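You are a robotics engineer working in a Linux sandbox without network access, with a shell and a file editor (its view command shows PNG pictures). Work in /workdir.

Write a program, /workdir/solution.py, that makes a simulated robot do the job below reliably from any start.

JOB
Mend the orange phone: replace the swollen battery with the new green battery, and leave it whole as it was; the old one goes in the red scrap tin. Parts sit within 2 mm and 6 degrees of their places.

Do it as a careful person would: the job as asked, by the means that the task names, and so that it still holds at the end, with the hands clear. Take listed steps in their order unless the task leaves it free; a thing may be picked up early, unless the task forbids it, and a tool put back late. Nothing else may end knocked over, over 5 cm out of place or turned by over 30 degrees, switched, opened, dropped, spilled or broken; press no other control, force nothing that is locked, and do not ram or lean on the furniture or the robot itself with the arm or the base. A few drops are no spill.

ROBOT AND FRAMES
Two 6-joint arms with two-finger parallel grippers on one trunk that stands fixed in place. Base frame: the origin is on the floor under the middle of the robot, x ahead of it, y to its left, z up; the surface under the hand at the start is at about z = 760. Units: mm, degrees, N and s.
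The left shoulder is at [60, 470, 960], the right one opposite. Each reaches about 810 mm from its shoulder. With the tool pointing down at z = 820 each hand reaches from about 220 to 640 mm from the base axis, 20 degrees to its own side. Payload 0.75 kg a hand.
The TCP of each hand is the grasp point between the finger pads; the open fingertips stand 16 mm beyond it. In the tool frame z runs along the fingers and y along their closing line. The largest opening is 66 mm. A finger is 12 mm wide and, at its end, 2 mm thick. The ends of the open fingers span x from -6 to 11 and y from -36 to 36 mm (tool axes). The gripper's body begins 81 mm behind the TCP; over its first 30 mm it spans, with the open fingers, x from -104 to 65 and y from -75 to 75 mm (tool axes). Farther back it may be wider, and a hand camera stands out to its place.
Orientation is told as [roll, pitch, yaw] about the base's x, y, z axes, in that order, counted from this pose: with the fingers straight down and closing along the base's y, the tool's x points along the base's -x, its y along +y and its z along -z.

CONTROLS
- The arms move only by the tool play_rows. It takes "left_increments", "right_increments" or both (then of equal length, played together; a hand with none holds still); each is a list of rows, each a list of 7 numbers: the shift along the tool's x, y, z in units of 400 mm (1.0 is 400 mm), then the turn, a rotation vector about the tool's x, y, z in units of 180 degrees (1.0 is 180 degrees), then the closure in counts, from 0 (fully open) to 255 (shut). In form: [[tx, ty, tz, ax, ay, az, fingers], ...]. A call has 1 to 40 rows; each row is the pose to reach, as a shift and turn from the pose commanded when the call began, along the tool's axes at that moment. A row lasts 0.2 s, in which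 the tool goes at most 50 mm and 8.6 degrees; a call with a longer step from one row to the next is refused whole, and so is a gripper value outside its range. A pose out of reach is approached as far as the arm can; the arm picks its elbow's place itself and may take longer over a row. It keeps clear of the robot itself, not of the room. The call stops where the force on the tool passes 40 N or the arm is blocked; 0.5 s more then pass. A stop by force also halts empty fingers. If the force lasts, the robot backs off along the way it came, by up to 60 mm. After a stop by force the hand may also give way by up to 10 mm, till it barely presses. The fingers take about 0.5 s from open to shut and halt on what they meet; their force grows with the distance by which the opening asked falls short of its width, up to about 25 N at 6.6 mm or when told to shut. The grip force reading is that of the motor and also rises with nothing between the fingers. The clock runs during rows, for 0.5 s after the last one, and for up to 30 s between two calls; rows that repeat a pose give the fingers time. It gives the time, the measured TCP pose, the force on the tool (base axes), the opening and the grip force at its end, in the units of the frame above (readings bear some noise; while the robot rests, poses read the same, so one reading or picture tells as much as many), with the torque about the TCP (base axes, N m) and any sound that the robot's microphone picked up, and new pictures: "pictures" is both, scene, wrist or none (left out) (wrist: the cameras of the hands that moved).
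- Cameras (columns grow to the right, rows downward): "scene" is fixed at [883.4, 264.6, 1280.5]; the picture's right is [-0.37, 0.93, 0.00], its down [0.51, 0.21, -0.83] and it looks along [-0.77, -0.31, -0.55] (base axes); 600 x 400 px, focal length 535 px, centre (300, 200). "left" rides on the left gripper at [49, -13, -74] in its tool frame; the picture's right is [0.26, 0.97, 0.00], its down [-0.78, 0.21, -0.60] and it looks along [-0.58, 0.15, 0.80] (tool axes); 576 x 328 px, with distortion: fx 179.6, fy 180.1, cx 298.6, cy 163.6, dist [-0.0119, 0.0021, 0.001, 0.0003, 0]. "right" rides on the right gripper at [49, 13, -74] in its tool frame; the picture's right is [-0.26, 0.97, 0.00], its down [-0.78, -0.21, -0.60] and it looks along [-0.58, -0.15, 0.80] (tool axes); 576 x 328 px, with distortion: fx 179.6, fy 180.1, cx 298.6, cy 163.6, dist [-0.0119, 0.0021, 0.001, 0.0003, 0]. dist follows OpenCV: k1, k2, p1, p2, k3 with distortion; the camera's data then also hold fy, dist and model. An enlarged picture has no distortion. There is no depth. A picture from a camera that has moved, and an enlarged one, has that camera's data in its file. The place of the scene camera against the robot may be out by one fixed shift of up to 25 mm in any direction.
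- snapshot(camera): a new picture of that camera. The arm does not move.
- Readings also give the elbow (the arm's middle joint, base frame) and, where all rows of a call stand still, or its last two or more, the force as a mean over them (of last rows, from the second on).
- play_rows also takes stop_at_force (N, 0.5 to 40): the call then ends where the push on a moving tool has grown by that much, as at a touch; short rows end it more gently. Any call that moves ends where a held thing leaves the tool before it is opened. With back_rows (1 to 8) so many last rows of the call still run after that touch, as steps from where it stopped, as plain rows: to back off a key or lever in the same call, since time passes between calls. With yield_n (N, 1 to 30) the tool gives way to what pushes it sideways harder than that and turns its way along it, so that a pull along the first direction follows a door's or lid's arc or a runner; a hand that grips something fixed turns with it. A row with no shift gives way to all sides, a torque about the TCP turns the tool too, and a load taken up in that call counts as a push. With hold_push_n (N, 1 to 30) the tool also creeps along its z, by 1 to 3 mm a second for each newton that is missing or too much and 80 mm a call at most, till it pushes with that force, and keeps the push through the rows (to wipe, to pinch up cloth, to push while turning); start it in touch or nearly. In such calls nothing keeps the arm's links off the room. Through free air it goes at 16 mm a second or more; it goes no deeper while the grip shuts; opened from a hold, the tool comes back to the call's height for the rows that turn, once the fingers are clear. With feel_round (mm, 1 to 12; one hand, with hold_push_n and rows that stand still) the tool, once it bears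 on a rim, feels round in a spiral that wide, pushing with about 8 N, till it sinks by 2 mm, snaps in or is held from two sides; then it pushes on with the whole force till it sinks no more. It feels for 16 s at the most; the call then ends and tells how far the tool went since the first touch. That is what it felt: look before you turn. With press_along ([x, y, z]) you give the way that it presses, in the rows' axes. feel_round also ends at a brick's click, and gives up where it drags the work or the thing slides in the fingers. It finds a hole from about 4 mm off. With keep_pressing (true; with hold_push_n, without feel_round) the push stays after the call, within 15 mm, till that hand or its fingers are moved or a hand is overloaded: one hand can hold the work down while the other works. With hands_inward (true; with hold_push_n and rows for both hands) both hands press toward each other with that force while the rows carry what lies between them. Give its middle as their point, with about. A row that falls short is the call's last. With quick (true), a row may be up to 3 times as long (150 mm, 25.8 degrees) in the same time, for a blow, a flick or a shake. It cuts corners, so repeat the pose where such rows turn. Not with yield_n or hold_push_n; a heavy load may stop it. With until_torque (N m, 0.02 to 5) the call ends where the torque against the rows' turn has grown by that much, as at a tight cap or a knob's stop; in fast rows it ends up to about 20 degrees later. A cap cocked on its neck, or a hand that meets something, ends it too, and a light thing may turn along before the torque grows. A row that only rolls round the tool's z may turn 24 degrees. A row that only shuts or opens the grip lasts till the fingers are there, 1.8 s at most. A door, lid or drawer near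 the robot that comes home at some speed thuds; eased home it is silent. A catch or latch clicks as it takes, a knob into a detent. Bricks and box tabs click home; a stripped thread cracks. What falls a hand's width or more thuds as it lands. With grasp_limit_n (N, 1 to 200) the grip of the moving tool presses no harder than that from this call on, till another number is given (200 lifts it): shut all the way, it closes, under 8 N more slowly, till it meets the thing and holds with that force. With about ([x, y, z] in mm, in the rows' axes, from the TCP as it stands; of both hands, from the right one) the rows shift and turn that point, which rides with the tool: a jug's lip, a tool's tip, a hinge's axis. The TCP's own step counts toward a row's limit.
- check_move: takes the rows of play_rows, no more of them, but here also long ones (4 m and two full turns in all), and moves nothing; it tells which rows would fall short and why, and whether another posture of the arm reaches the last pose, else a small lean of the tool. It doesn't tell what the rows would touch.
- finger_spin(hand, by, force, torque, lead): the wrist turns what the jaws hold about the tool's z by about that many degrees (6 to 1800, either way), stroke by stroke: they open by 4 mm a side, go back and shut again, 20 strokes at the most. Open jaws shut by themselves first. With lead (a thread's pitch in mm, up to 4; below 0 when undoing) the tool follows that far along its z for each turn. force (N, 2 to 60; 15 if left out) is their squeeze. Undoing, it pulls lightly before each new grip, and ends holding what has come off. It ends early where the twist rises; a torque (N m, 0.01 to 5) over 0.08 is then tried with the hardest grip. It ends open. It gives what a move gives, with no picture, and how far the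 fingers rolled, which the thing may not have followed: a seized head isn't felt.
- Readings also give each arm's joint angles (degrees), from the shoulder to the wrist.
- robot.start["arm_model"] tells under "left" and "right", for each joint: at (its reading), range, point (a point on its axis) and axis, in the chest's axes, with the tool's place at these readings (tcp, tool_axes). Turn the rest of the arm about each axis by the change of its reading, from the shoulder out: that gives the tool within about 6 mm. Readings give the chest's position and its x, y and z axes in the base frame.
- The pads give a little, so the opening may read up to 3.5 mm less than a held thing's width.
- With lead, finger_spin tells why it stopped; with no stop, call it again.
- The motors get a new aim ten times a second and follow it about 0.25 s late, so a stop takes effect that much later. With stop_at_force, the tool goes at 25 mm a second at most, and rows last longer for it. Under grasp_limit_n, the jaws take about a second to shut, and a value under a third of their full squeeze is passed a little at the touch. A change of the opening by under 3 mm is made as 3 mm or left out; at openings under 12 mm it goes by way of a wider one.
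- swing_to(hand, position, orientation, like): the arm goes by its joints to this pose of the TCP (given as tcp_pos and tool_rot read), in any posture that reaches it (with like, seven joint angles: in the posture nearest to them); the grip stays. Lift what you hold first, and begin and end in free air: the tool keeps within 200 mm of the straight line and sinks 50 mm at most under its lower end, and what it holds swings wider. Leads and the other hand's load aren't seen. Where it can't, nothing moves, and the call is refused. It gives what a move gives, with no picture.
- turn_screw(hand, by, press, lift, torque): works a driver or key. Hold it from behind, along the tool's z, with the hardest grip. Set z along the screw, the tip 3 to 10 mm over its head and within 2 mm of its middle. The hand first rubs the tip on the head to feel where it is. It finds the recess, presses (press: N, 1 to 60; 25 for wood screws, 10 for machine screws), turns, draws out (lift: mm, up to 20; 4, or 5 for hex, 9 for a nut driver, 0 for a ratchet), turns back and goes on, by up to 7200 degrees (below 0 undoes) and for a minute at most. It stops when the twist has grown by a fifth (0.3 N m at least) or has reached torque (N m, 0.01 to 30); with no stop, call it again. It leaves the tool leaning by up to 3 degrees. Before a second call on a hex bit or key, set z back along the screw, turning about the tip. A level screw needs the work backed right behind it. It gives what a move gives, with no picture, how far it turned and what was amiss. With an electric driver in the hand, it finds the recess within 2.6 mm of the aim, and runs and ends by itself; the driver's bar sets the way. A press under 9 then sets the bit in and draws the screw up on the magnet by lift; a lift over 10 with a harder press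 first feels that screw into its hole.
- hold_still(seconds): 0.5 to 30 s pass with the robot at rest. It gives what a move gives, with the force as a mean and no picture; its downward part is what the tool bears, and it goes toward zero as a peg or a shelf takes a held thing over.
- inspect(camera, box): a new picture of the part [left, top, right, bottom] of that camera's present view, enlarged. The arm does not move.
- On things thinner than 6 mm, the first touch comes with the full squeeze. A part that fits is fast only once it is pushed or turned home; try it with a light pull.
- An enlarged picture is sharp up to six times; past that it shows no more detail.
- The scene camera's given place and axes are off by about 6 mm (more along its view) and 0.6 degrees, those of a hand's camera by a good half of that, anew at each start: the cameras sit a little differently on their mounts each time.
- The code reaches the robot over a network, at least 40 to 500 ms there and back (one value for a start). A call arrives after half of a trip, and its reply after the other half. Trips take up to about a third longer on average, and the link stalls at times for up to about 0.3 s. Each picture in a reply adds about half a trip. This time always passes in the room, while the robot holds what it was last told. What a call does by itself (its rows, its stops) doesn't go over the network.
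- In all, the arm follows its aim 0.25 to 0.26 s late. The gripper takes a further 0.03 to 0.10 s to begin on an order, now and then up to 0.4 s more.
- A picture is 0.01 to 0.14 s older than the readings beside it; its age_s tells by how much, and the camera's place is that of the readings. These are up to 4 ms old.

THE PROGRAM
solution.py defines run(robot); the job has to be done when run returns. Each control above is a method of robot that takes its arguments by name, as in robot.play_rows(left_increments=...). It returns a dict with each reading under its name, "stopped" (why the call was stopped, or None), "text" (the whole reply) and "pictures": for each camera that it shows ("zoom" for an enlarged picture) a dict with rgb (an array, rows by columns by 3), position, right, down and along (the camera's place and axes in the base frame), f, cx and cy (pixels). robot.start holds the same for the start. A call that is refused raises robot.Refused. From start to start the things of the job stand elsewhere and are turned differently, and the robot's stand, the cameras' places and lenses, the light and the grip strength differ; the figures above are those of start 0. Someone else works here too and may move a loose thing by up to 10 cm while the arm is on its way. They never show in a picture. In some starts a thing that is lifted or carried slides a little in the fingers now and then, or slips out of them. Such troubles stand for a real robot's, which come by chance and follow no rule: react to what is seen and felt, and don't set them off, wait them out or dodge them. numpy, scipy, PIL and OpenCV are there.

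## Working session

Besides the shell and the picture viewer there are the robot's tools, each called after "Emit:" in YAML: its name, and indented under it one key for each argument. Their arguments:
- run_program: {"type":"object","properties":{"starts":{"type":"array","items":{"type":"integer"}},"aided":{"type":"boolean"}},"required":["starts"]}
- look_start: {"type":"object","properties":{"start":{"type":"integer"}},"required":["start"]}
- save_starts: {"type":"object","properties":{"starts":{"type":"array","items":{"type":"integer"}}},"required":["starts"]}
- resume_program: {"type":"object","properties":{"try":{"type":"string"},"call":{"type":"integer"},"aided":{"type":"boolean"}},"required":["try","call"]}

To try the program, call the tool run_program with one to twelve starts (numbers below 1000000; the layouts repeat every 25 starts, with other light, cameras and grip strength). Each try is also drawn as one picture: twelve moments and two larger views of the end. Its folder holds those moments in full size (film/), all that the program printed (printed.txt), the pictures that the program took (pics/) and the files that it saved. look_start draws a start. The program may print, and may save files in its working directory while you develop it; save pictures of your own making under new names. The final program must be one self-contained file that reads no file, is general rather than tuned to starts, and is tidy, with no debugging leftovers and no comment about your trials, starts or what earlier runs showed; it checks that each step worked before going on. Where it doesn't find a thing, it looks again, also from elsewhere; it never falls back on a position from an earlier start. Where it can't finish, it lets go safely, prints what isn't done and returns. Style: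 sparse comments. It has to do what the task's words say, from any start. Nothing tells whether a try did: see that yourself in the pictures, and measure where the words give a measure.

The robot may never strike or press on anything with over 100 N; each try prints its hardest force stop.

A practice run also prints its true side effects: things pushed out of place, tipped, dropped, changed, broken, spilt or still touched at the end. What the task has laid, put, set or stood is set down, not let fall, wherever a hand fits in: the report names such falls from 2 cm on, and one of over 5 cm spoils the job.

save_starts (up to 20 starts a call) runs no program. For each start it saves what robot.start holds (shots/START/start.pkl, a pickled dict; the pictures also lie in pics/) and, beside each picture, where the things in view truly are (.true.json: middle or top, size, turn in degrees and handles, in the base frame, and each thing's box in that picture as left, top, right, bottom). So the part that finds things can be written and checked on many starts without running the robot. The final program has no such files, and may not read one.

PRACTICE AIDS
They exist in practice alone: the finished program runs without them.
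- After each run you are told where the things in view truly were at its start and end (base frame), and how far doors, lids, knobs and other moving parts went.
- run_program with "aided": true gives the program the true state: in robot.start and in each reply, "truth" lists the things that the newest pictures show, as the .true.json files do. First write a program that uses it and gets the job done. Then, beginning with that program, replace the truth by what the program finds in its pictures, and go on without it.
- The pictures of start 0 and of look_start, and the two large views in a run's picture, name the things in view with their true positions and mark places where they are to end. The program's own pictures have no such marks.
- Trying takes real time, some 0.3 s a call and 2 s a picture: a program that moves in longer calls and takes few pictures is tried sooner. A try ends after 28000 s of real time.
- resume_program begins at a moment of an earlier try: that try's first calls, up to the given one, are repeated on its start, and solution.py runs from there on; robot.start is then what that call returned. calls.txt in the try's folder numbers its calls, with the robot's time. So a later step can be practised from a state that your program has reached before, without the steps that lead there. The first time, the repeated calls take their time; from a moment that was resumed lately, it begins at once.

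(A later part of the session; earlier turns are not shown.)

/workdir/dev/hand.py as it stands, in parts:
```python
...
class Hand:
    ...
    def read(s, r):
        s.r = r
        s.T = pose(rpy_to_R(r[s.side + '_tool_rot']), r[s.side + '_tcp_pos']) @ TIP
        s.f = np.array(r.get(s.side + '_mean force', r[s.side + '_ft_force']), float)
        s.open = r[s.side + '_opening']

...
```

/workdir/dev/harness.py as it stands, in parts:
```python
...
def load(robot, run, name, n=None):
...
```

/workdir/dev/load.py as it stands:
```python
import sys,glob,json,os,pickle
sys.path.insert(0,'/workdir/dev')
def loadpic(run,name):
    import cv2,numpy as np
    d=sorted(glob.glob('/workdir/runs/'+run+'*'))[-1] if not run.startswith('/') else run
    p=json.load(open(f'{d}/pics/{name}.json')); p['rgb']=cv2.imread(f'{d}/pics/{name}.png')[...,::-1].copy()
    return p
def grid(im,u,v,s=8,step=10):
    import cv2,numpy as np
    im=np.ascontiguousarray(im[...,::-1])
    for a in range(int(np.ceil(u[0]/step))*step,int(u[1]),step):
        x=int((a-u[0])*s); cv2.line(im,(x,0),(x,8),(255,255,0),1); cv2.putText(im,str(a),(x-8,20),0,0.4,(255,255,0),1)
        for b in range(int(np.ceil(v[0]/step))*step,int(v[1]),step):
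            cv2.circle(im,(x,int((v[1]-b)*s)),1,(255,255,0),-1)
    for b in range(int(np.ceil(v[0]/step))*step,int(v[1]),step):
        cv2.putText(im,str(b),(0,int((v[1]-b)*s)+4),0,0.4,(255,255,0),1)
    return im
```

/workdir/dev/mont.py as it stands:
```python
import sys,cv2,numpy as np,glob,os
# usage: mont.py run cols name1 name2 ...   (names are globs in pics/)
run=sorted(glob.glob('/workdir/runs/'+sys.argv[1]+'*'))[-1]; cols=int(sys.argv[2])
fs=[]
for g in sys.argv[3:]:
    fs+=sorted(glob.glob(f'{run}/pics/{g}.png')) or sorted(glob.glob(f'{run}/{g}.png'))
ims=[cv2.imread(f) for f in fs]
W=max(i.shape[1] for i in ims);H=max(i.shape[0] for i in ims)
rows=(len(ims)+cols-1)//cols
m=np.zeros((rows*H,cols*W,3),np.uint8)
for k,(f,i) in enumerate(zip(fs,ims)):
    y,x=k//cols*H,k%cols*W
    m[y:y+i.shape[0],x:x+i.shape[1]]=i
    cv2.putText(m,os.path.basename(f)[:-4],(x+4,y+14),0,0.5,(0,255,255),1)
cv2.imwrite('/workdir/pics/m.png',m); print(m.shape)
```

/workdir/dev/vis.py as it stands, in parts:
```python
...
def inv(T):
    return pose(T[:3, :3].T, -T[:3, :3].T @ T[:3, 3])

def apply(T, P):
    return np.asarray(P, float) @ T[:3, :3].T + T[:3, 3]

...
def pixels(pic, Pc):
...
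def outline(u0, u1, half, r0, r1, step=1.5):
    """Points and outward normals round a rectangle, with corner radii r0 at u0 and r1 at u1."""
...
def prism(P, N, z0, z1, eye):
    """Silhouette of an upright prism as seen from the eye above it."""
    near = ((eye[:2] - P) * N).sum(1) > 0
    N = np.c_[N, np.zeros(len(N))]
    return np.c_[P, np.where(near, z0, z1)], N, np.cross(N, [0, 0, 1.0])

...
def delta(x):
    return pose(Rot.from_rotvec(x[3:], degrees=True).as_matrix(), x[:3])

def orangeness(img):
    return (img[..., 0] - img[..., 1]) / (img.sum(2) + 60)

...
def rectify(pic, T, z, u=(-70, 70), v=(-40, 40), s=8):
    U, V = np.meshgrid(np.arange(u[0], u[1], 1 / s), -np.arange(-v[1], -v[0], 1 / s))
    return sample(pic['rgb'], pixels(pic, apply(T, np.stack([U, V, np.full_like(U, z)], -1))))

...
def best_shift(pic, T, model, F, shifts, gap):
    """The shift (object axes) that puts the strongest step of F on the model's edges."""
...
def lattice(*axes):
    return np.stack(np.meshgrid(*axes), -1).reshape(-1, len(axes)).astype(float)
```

Emit:
resume_program:
  try: "019_start0"
  call: 62
  aided: true

```text
start 0: the program ran to its end; ended at 111 s after 18 calls; force stops 1, the hardest at 51 N; side effects: rp cover is still touched; picture: runs/020_start0/film.png
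truly, at the start (base frame, mm): orange phone middle [422.0, 54.0, 767.0], turned -109.0 degrees; new green battery middle [419.0, -75.0, 779.0], turned -59.0 degrees; orange battery door middle [408.0, 59.0, 772.0], turned -109.0 degrees; red scrap tin top [437.0, 191.0, 764.0], turned -97.0 degrees; battery rest middle [419.0, -75.0, 768.0], turned -59.0 degrees; red scrap tin middle [437.0, 191.0, 771.0], turned -97.0 degrees; star screwdriver middle [612.0, -102.0, 765.0], turned 1.0 degrees; flat screwdriver middle [612.0, -74.0, 765.0], turned 4.0 degrees; cross-head screwdriver middle [612.0, -130.0, 765.0], turned -2.0 degrees
truly, at the end (base frame, mm): orange phone middle [328.0, 9.0, 767.0], turned 179.0 degrees; new green battery middle [419.0, -75.0, 779.0], turned -59.0 degrees; orange battery door middle [342.0, 230.0, 858.0], turned -179.0 degrees; swollen battery middle [328.0, 19.0, 769.0], turned 179.0 degrees; red scrap tin top [437.0, 191.0, 764.0], turned -97.0 degrees; battery rest middle [419.0, -75.0, 768.0], turned -59.0 degrees; red scrap tin middle [437.0, 191.0, 771.0], turned -97.0 degrees; flat screwdriver middle [612.0, -74.0, 765.0], turned 4.0 degrees; star screwdriver middle [612.0, -102.0, 765.0], turned 1.0 degrees; plastic pry tool middle [610.0, -35.0, 762.0], turned 2.0 degrees; cross-head screwdriver middle [612.0, -130.0, 765.0], turned -2.0 degrees; scrap tray middle [610.0, 210.0, 775.0], turned -87.0 degrees; scrap circuit board middle [613.0, 155.0, 765.0], turned -87.0 degrees; cleaning brush middle [620.0, -195.0, 768.0], turned 0.0 degrees
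t88.0 left g255 at [339.7  240.53 859.91] lag [ 2.24 -2.12 -0.84 -0.7  -0.45  0.29] F [ 2.52 -1.42 -0.97] open 48.8 25.1  
   command lost
t89.1 right g0 at [324.84  -0.7  763.01] lag [0. 0. 0. 0. 0. 0.] F [ 1.3  0.5 -1. ] open 61.5 0.1 stopped in row 2 (right hand): the force on the tool passed its limit at 51 N (the readings are from after the stop); the commanded pose is now the measured one ['stops so far: 1, the hardest at 51 N', 'stopped in row 2 (right hand): the force on the tool passed its limit at 51 N (the readings are from after the stop); the commanded pose is now the measured one']
t91.5 right g0 at [333.02 -10.62 802.58] lag [ 2.09  2.76  6.55  0.71 -0.66  0.2 ] F [0.18 0.16 1.25] open 65.8 0.0  ['stops so far: 1, the hardest at 51 N']
t95.6 right g0 at [297.53  -6.39 789.11] lag [ 1.34  1.98  3.91  0.4  -0.57  0.08] F [-2.19 -3.08  0.8 ] open 65.8 0.1  ['stops so far: 1, the hardest at 51 N']
t100.9 right g0 at [294.31  18.4  789.33] lag [ 2.94  1.74  4.8   0.8  -0.43 -0.69] F [0.27 0.68 0.89] open 65.8 0.0  ['stops so far: 1, the hardest at 51 N']
t104.8 right g0 at [305.07  13.24 784.58] lag [ 3.64  1.76  4.73  0.65 -0.45 -0.39] F [-0.06  0.39  1.3 ] open 65.8 0.1  ['stops so far: 1, the hardest at 51 N']
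t109.5 right g0 at [333.3    5.08 796.93] lag [ 2.15  3.58  6.24  0.81 -0.46 -0.28] F [0.07 0.53 1.17] open 65.8 0.0  ['stops so far: 1, the hardest at 51 N']
[{'name': 'orange phone', 'centre': [328.0, 9.0, 767.0], 'size': [48.0, 112.0, 14.0], 'yaw': 179.0, 'tilt': 0, 'foot_top_z': [760.0, 774.0]}, {'name': 'swollen battery', 'centre': [328.0, 19.0, 769.0], 'size': [34.0, 53.0, 5.0], 'yaw': 179.0, 'tilt': 0, 'foot_top_z': [767.0, 772.0]}]
```

```bash
cd /workdir; python3 dev/mont.py 020 3 '*zoom'
```

```text
(1600, 1800, 3)
```

View /workdir/pics/m.png

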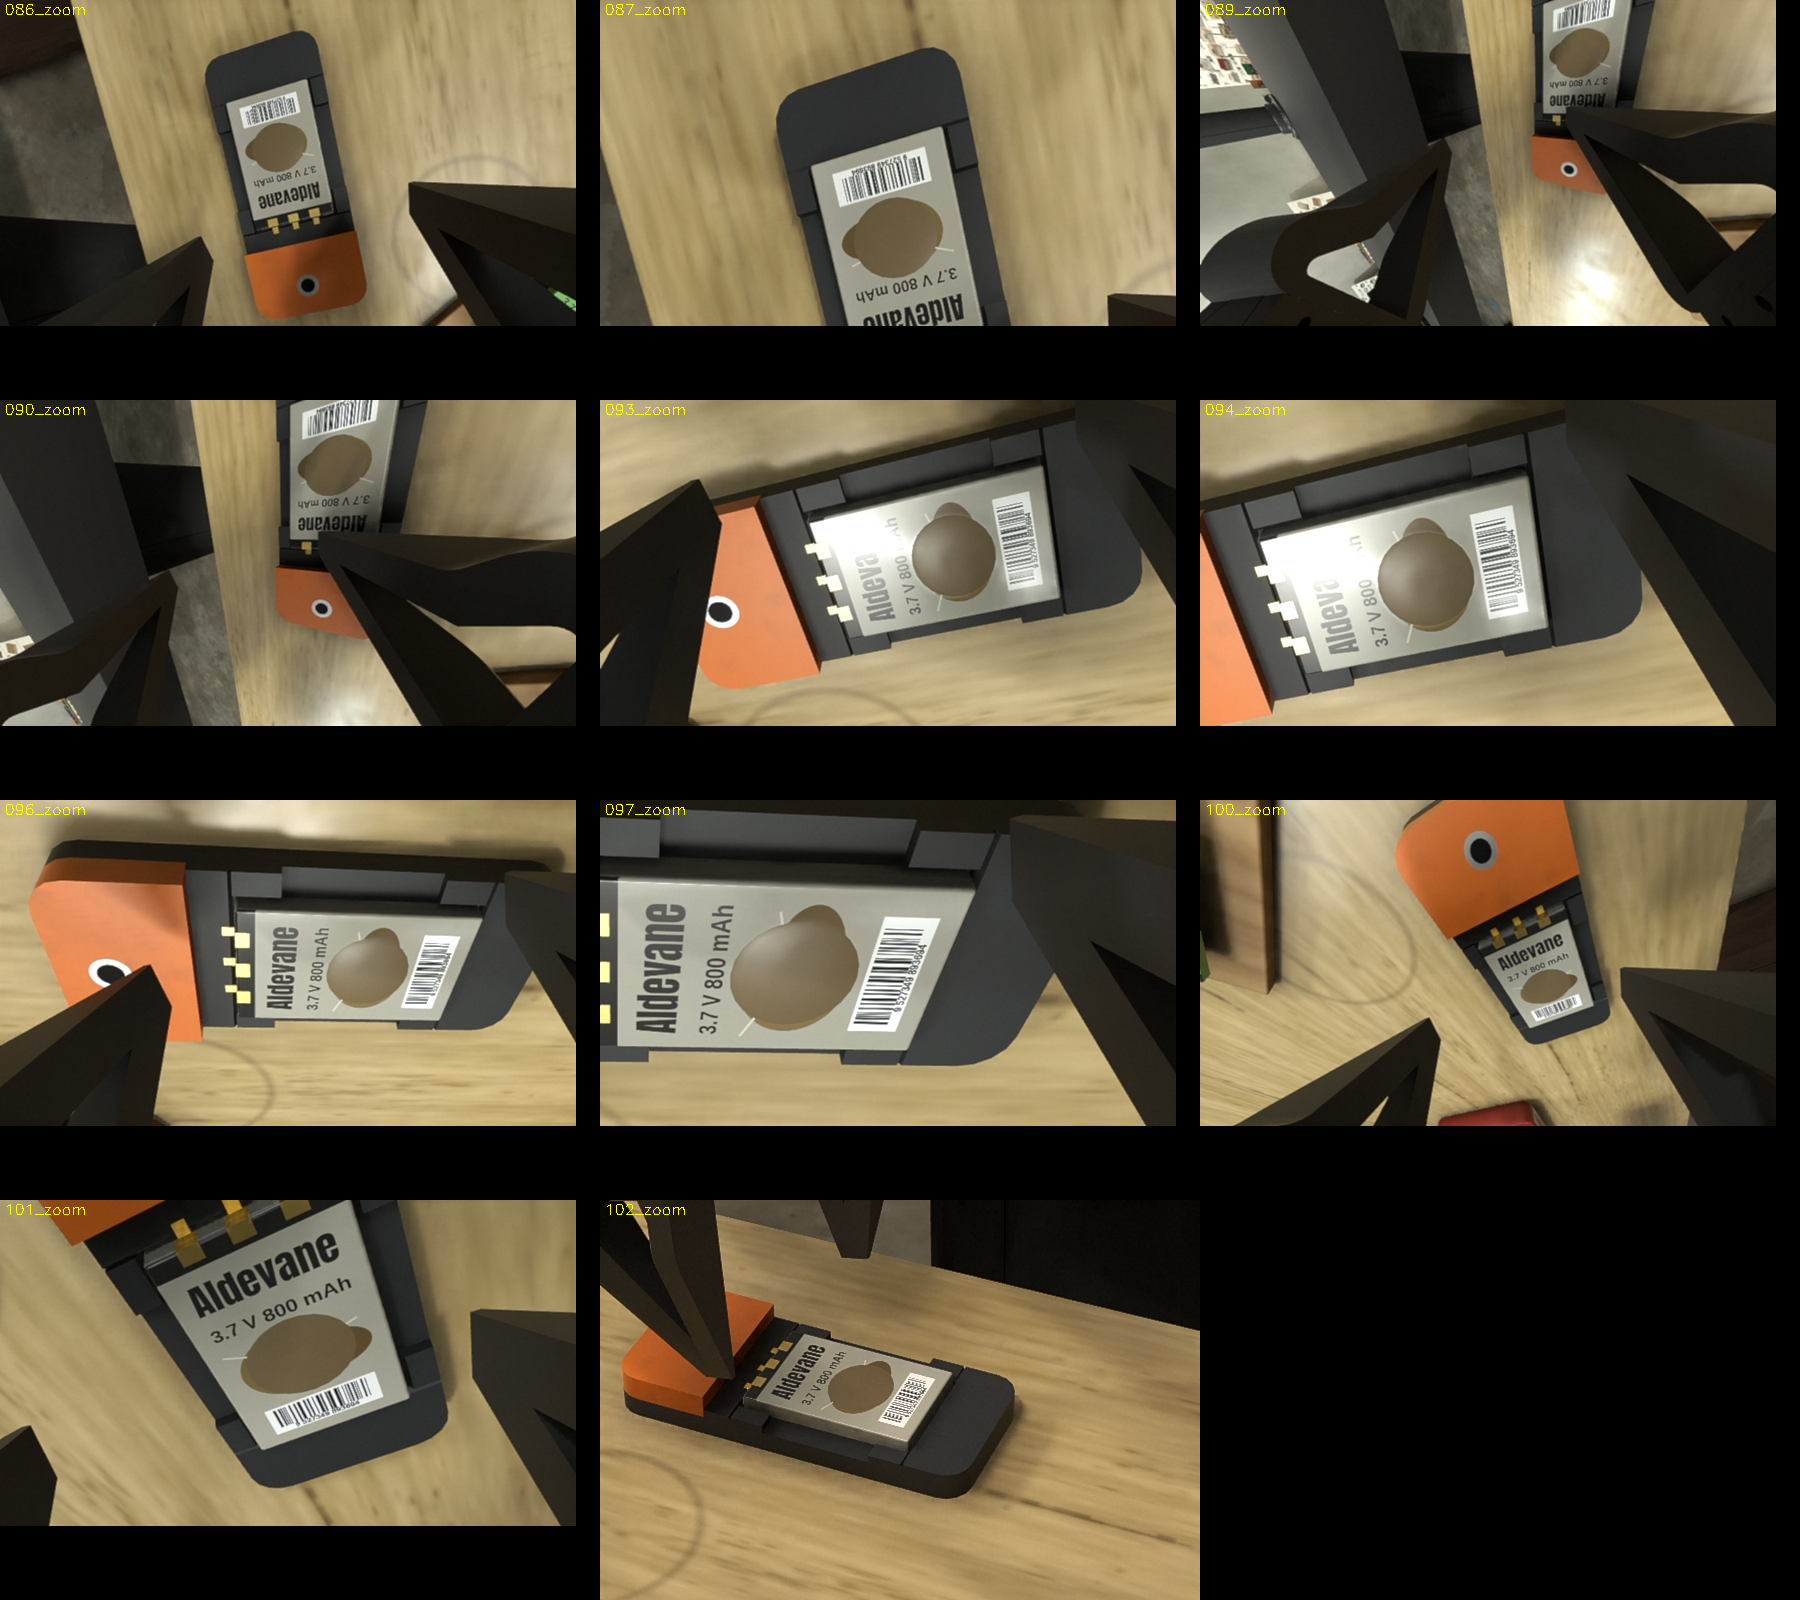

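```bash
cd /workdir; python3 - <<'E'
import cv2,numpy as np
m=np.zeros((5*228,5*400,3),np.uint8)
for k in range(25):
    i=cv2.imread(f'shots/{k}/pics/000_left.png'); i=cv2.resize(i,(400,228),interpolation=cv2.INTER_AREA)
    cv2.putText(i,str(k),(4,16),0,0.6,(0,255,255),2)
    m[k//5*228:k//5*228+228,k%5*400:k%5*400+400]=i
cv2.imwrite('pics/m.png',m)
m=np.zeros((5*267,5*400,3),np.uint8)
for k in range(25):
    i=cv2.imread(f'shots/{k}/pics/000_scene.png'); i=cv2.resize(i,(400,267),interpolation=cv2.INTER_AREA)
    cv2.putText(i,str(k),(4,16),0,0.6,(0,255,255),2)
    m[k//5*267:k//5*267+267,k%5*400:k%5*400+400]=i
cv2.imwrite('pics/m2.png',m)
E
```

```text
(no output)
```

View /workdir/pics/m.png

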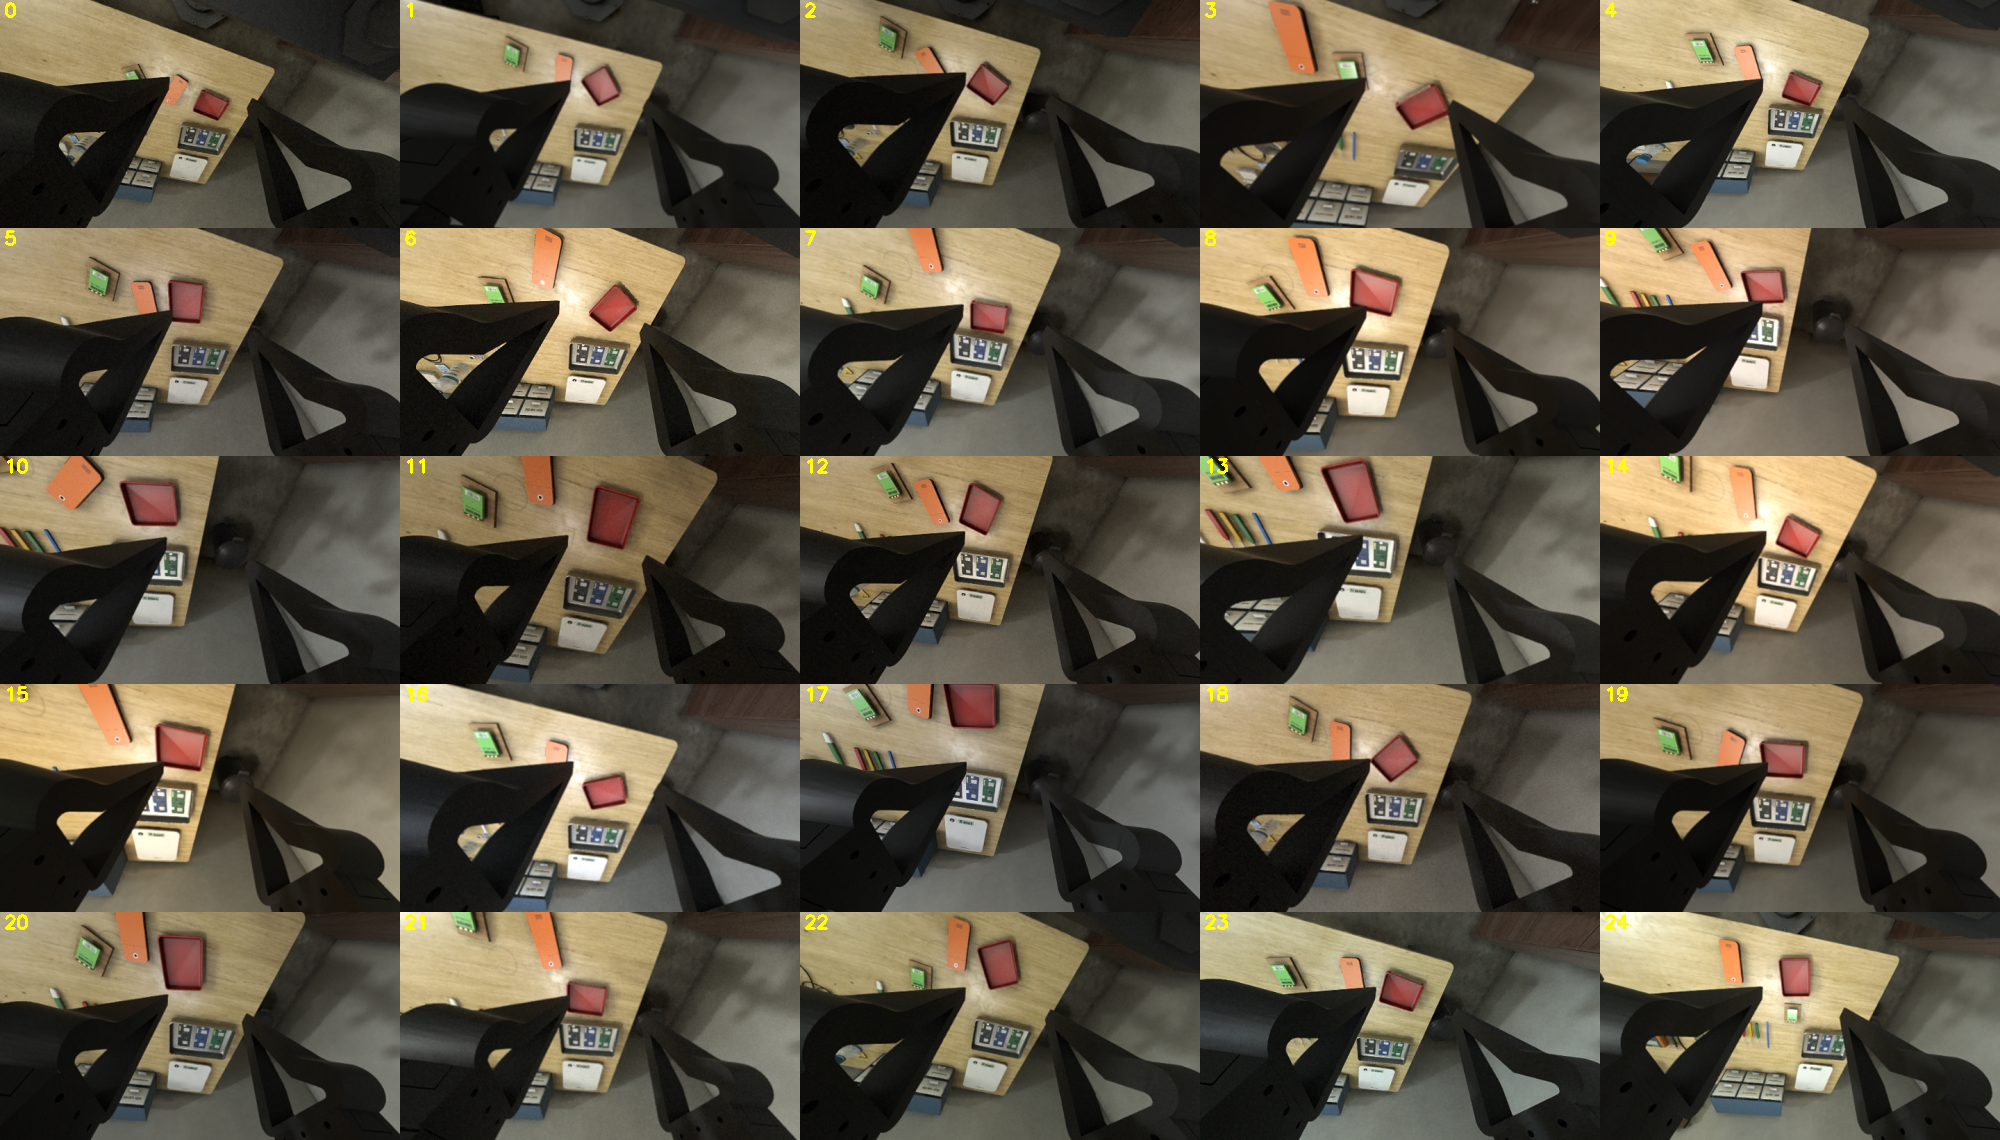

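View /workdir/pics/m2.png

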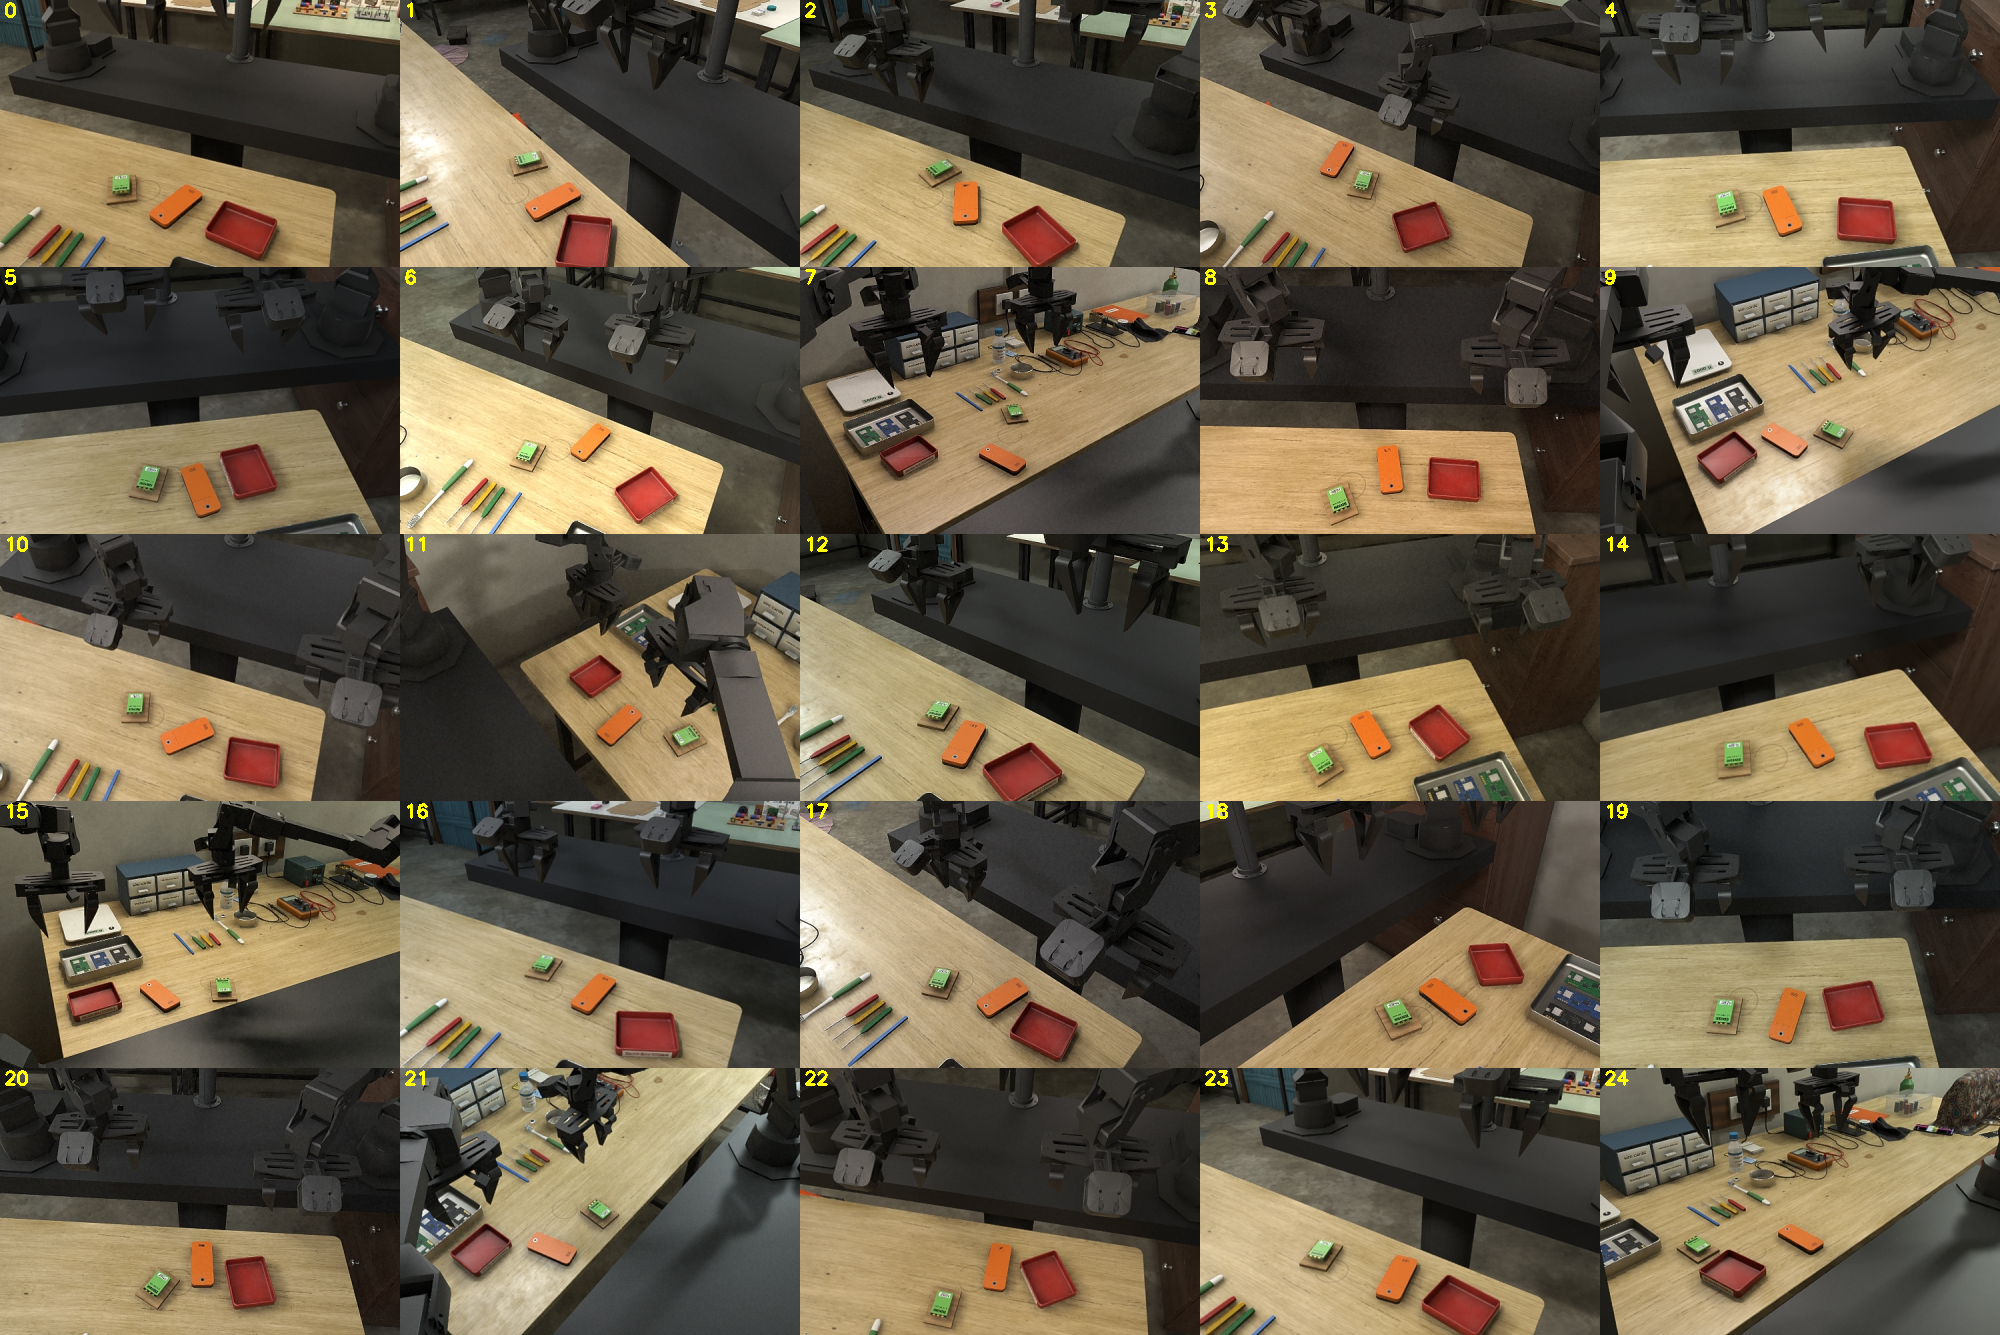

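```bash
cd /workdir; cat > /tmp/g1.py <<'E'
exec(open('dev/base.py').read()); exec(open('dev/vis.py').read()); exec(open('dev/load.py').read())
np.set_printoptions(suppress=True, precision=2, linewidth=200)
ims=[]
def cap(eye):
    P,N=outline(26.2,56,24,0.01,9)
    return prism(P,N,7,14,eye)
def body(eye):
    P,N=outline(-56,56,24,9,9)
    k=(P[:,0]<-38)
    return prism(P[k],N[k],0,9,eye)
for k in (0,2,3,4):
    pic,T=pickle.load(open(f'runs/020_start0/v{k}.pkl','rb'))
    img=pic['rgb'].astype(np.float32)
    ax=np.arange(-14,14.1,1)
    T,_=best_shift(pic,T,cap,orangeness(img),lattice(ax,ax,[-6,-3,0,3,6]),4)
    ims.append(pic['rgb'][...,::-1])
    pickle.dump((pic,T),open(f'/tmp/v{k}.pkl','wb'))
    cv2.imwrite(f'pics/v{k}.png',cv2.resize((255*(pic['rgb'][...,::-1]/255.)**0.6).astype(np.uint8),None,fx=3,fy=3,interpolation=cv2.INTER_CUBIC))
    print(k,pic['rgb'].shape,pic['f'],pic['cx'],pic['cy'],inv(T)[:3,3])
E
python3 /tmp/g1.py
```

```text
0 (326, 576, 3) 301.9 293.6 279.9 [ 29.92  12.05 138.72]
2 (326, 576, 3) 547.0 266.8 157.7 [-14.66 -62.81 129.15]
3 (326, 576, 3) 516.2 308.7 238.9 [ 14.18 -83.98 100.25]
4 (326, 576, 3) 277.6 314.6 257.4 [ 74.27 -14.67 102.47]
```

View /workdir/pics/v3.png

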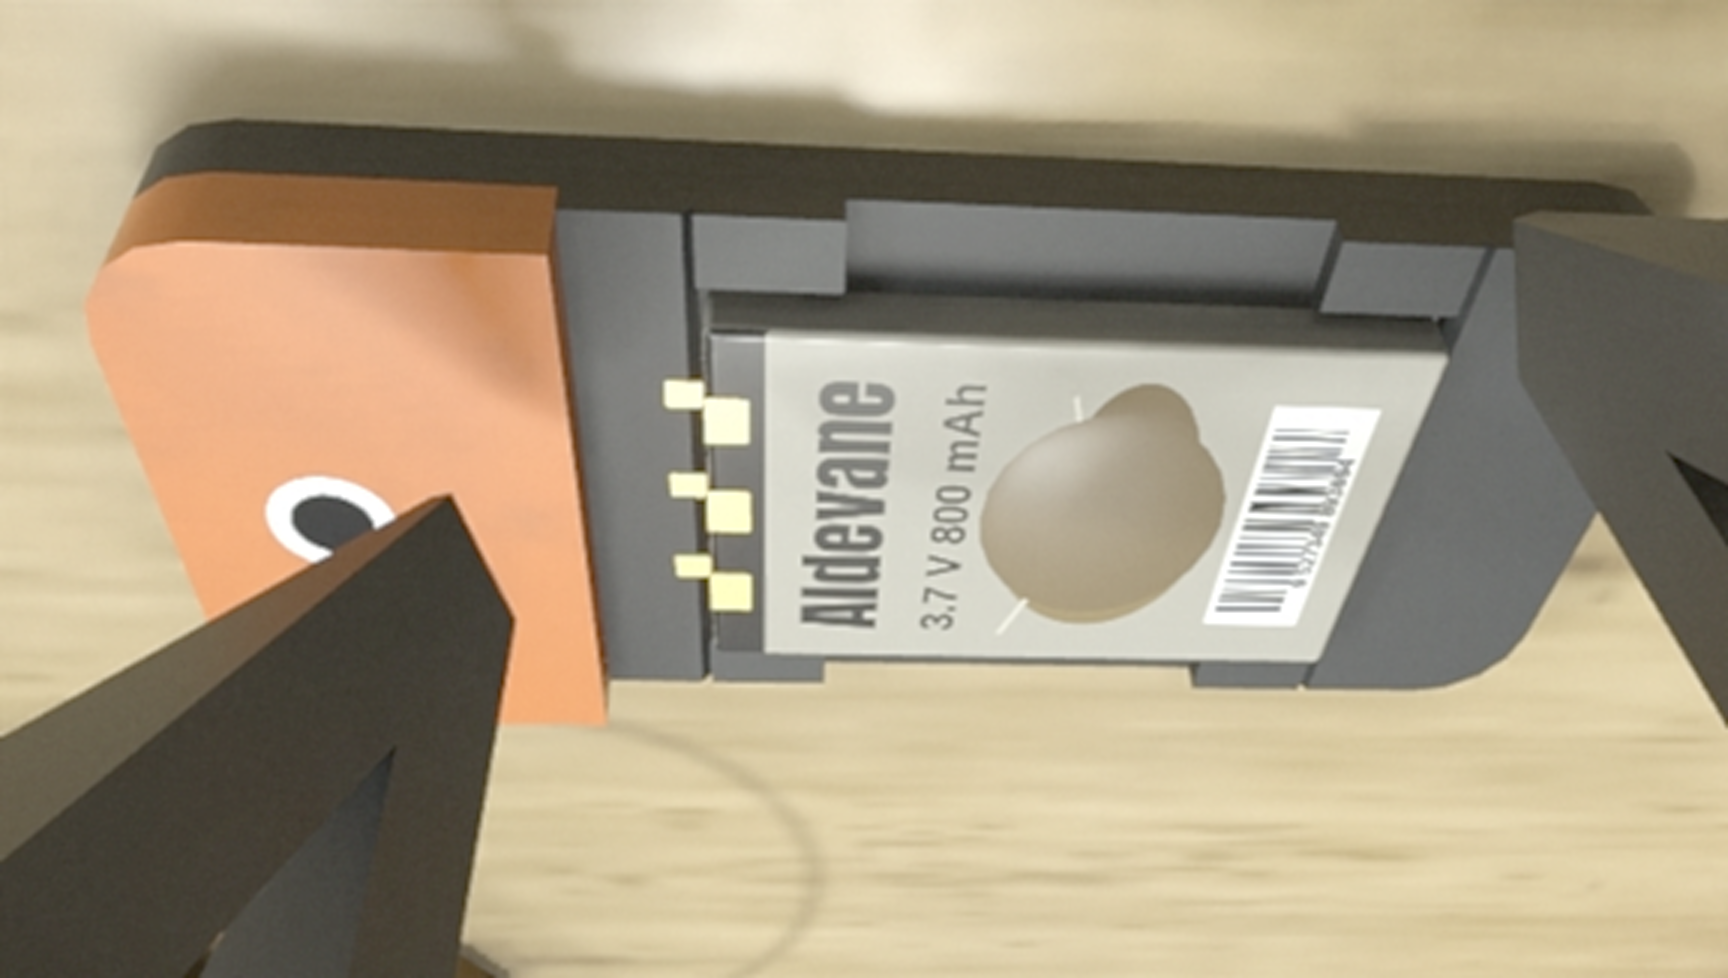

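View /workdir/pics/v0.png

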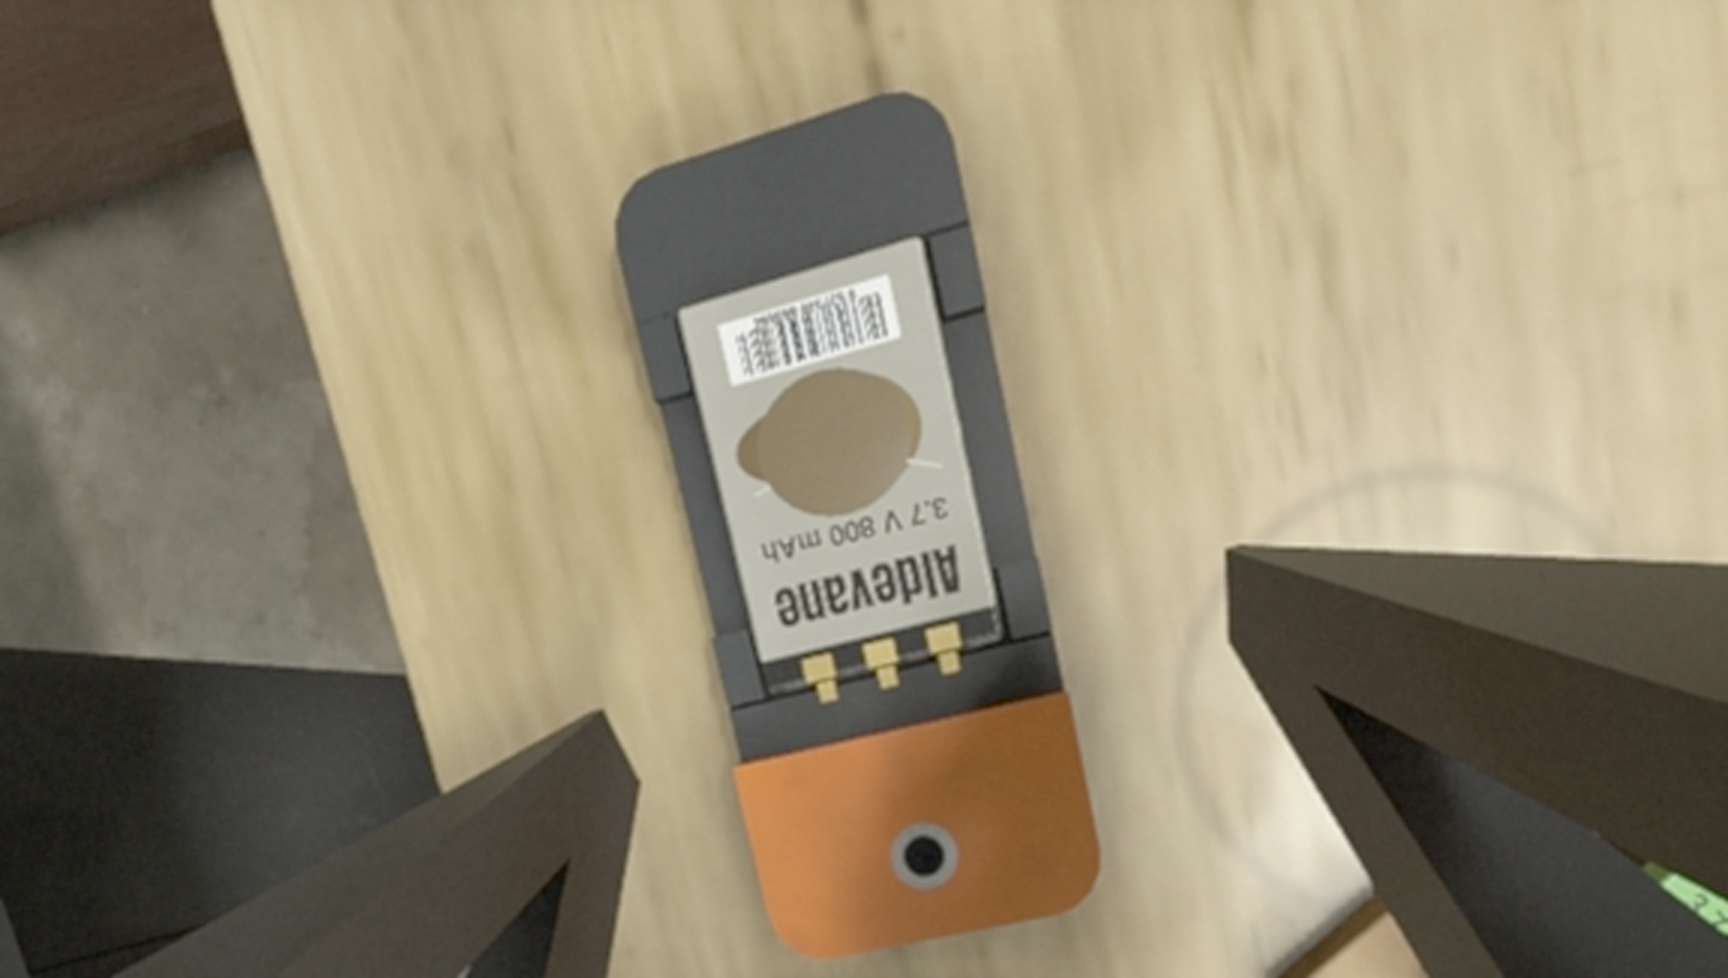

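```bash
cd /workdir; cat > /tmp/g2.py <<'E'
exec(open('dev/base.py').read()); exec(open('dev/vis.py').read()); exec(open('dev/load.py').read())
np.set_printoptions(suppress=True, precision=2, linewidth=200)
from scipy.optimize import least_squares
names=dict(us=26.2,zs=7,zd=9,ud=17.5,b1=17,b2=7,b3=-27,b4=-37,vi=17.5,ba=16.5,bb=-36.5,zb=12,bl=12.5,ug=18.5,vg=9,zl=14.3,hb=17)
obs={3:[('us,-24,14',549,254),('us,-24,zs',556,187),('us,24,14',606,724),('ud,-24,zd',683,212),('ud,24,zd',703,680),('b1,-24,zd',693,214),('b2,-24,zd',846,219),('b2,-vi,zd',845,294),('b1,-vi,zd',695,287),
('b2,-24,zs',847,200),('b3,-24,zs',1335,221),('b3,-24,zd',1342,241),('b3,-vi,zd',1321,313),('b4,-24,zd',1484,248),('b4,-vi,zd',1448,320),('b2,24,zd',823,681),('b3,24,zd',1193,686),('b4,24,zd',1298,686),
('ba,-hb,zb',711,330),('bb,-hb,zb',1449,352),('bb,hb,zb',1322,660),('ba,hb,zb',717,651),('bl,-hb,zb',765,333),('bl,hb,zb',765,653),('ug,-vg,zd',683,394),('ug,0,zd',687,485),('ug,vg,zd',692,566),('44,0,zl',333,520)],
0:[('us,-24,14',734,767),('us,24,14',1068,692),('bb,-hb,zb',679,309),('bb,hb,zb',921,236),('ba,-hb,zb',767,694),('ba,hb,zb',1002,636),('bl,-hb,zb',761,662),('bl,hb,zb',995,607),
('b3,-24,zd',658,404),('b3,24,zd',984,308),('b3,vi,zd',947,318),('b4,24,zd',969,223),('b2,-24,zd',712,636),('b2,24,zd',1037,557),('b1,24,zd',1051,631),('b1,-24,zd',731,705),('b1,vi,zd',1010,640),('ug,-vg,zd',826,689),('ug,0,zd',888,675),('ug,vg,zd',950,660),('44,0,zl',924,856)]}
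V={k:pickle.load(open(f'/tmp/v{k}.pkl','rb')) for k in obs}
def res(x):
    d=dict(zip(names,x[12:])); out=[]
    for j,k in enumerate(obs):
        pic,T=V[k]; T=T@delta(x[6*j:6*j+6])
        for e,a,b in obs[k]:
            out+=list(pixels(pic,apply(T,eval(e,d)))-((np.array([a,b])+0.5)/3-0.5))
    return np.array(out)
s=least_squares(res,np.r_[np.zeros(12),list(names.values())],loss='soft_l1',f_scale=0.5)
print(dict(zip(names,np.round(s.x[12:],2)))); print(np.sqrt(np.mean(s.fun**2)),np.abs(s.fun).max())
for j,k in enumerate(obs):
    pic,T=V[k]; T=T@delta(s.x[6*j:6*j+6]); pickle.dump((pic,T),open(f'/tmp/f{k}.pkl','wb'))
pic,T=pickle.load(open('/tmp/f0.pkl','rb'))
a=grid(rectify(pic,T,9.1,(-62,62),(-30,30),12),(-62,62),(-30,30),12)
b=grid(rectify(pic,T,14,(-62,62),(-30,30),12),(-62,62),(-30,30),12)
cv2.imwrite('pics/m.png',np.vstack([a,b]))
E
python3 /tmp/g2.py
```

```text
{'us': np.float64(25.82), 'zs': np.float64(6.55), 'zd': np.float64(8.97), 'ud': np.float64(17.53), 'b1': np.float64(16.89), 'b2': np.float64(6.64), 'b3': np.float64(-27.51), 'b4': np.float64(-37.69), 'vi': np.float64(18.11), 'ba': np.float64(16.03), 'bb': np.float64(-37.1), 'zb': np.float64(11.75), 'bl': np.float64(12.06), 'ug': np.float64(18.01), 'vg': np.float64(9.16), 'zl': np.float64(13.89), 'hb': np.float64(16.93)}
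0.558892427148384 2.1292628001900766
```

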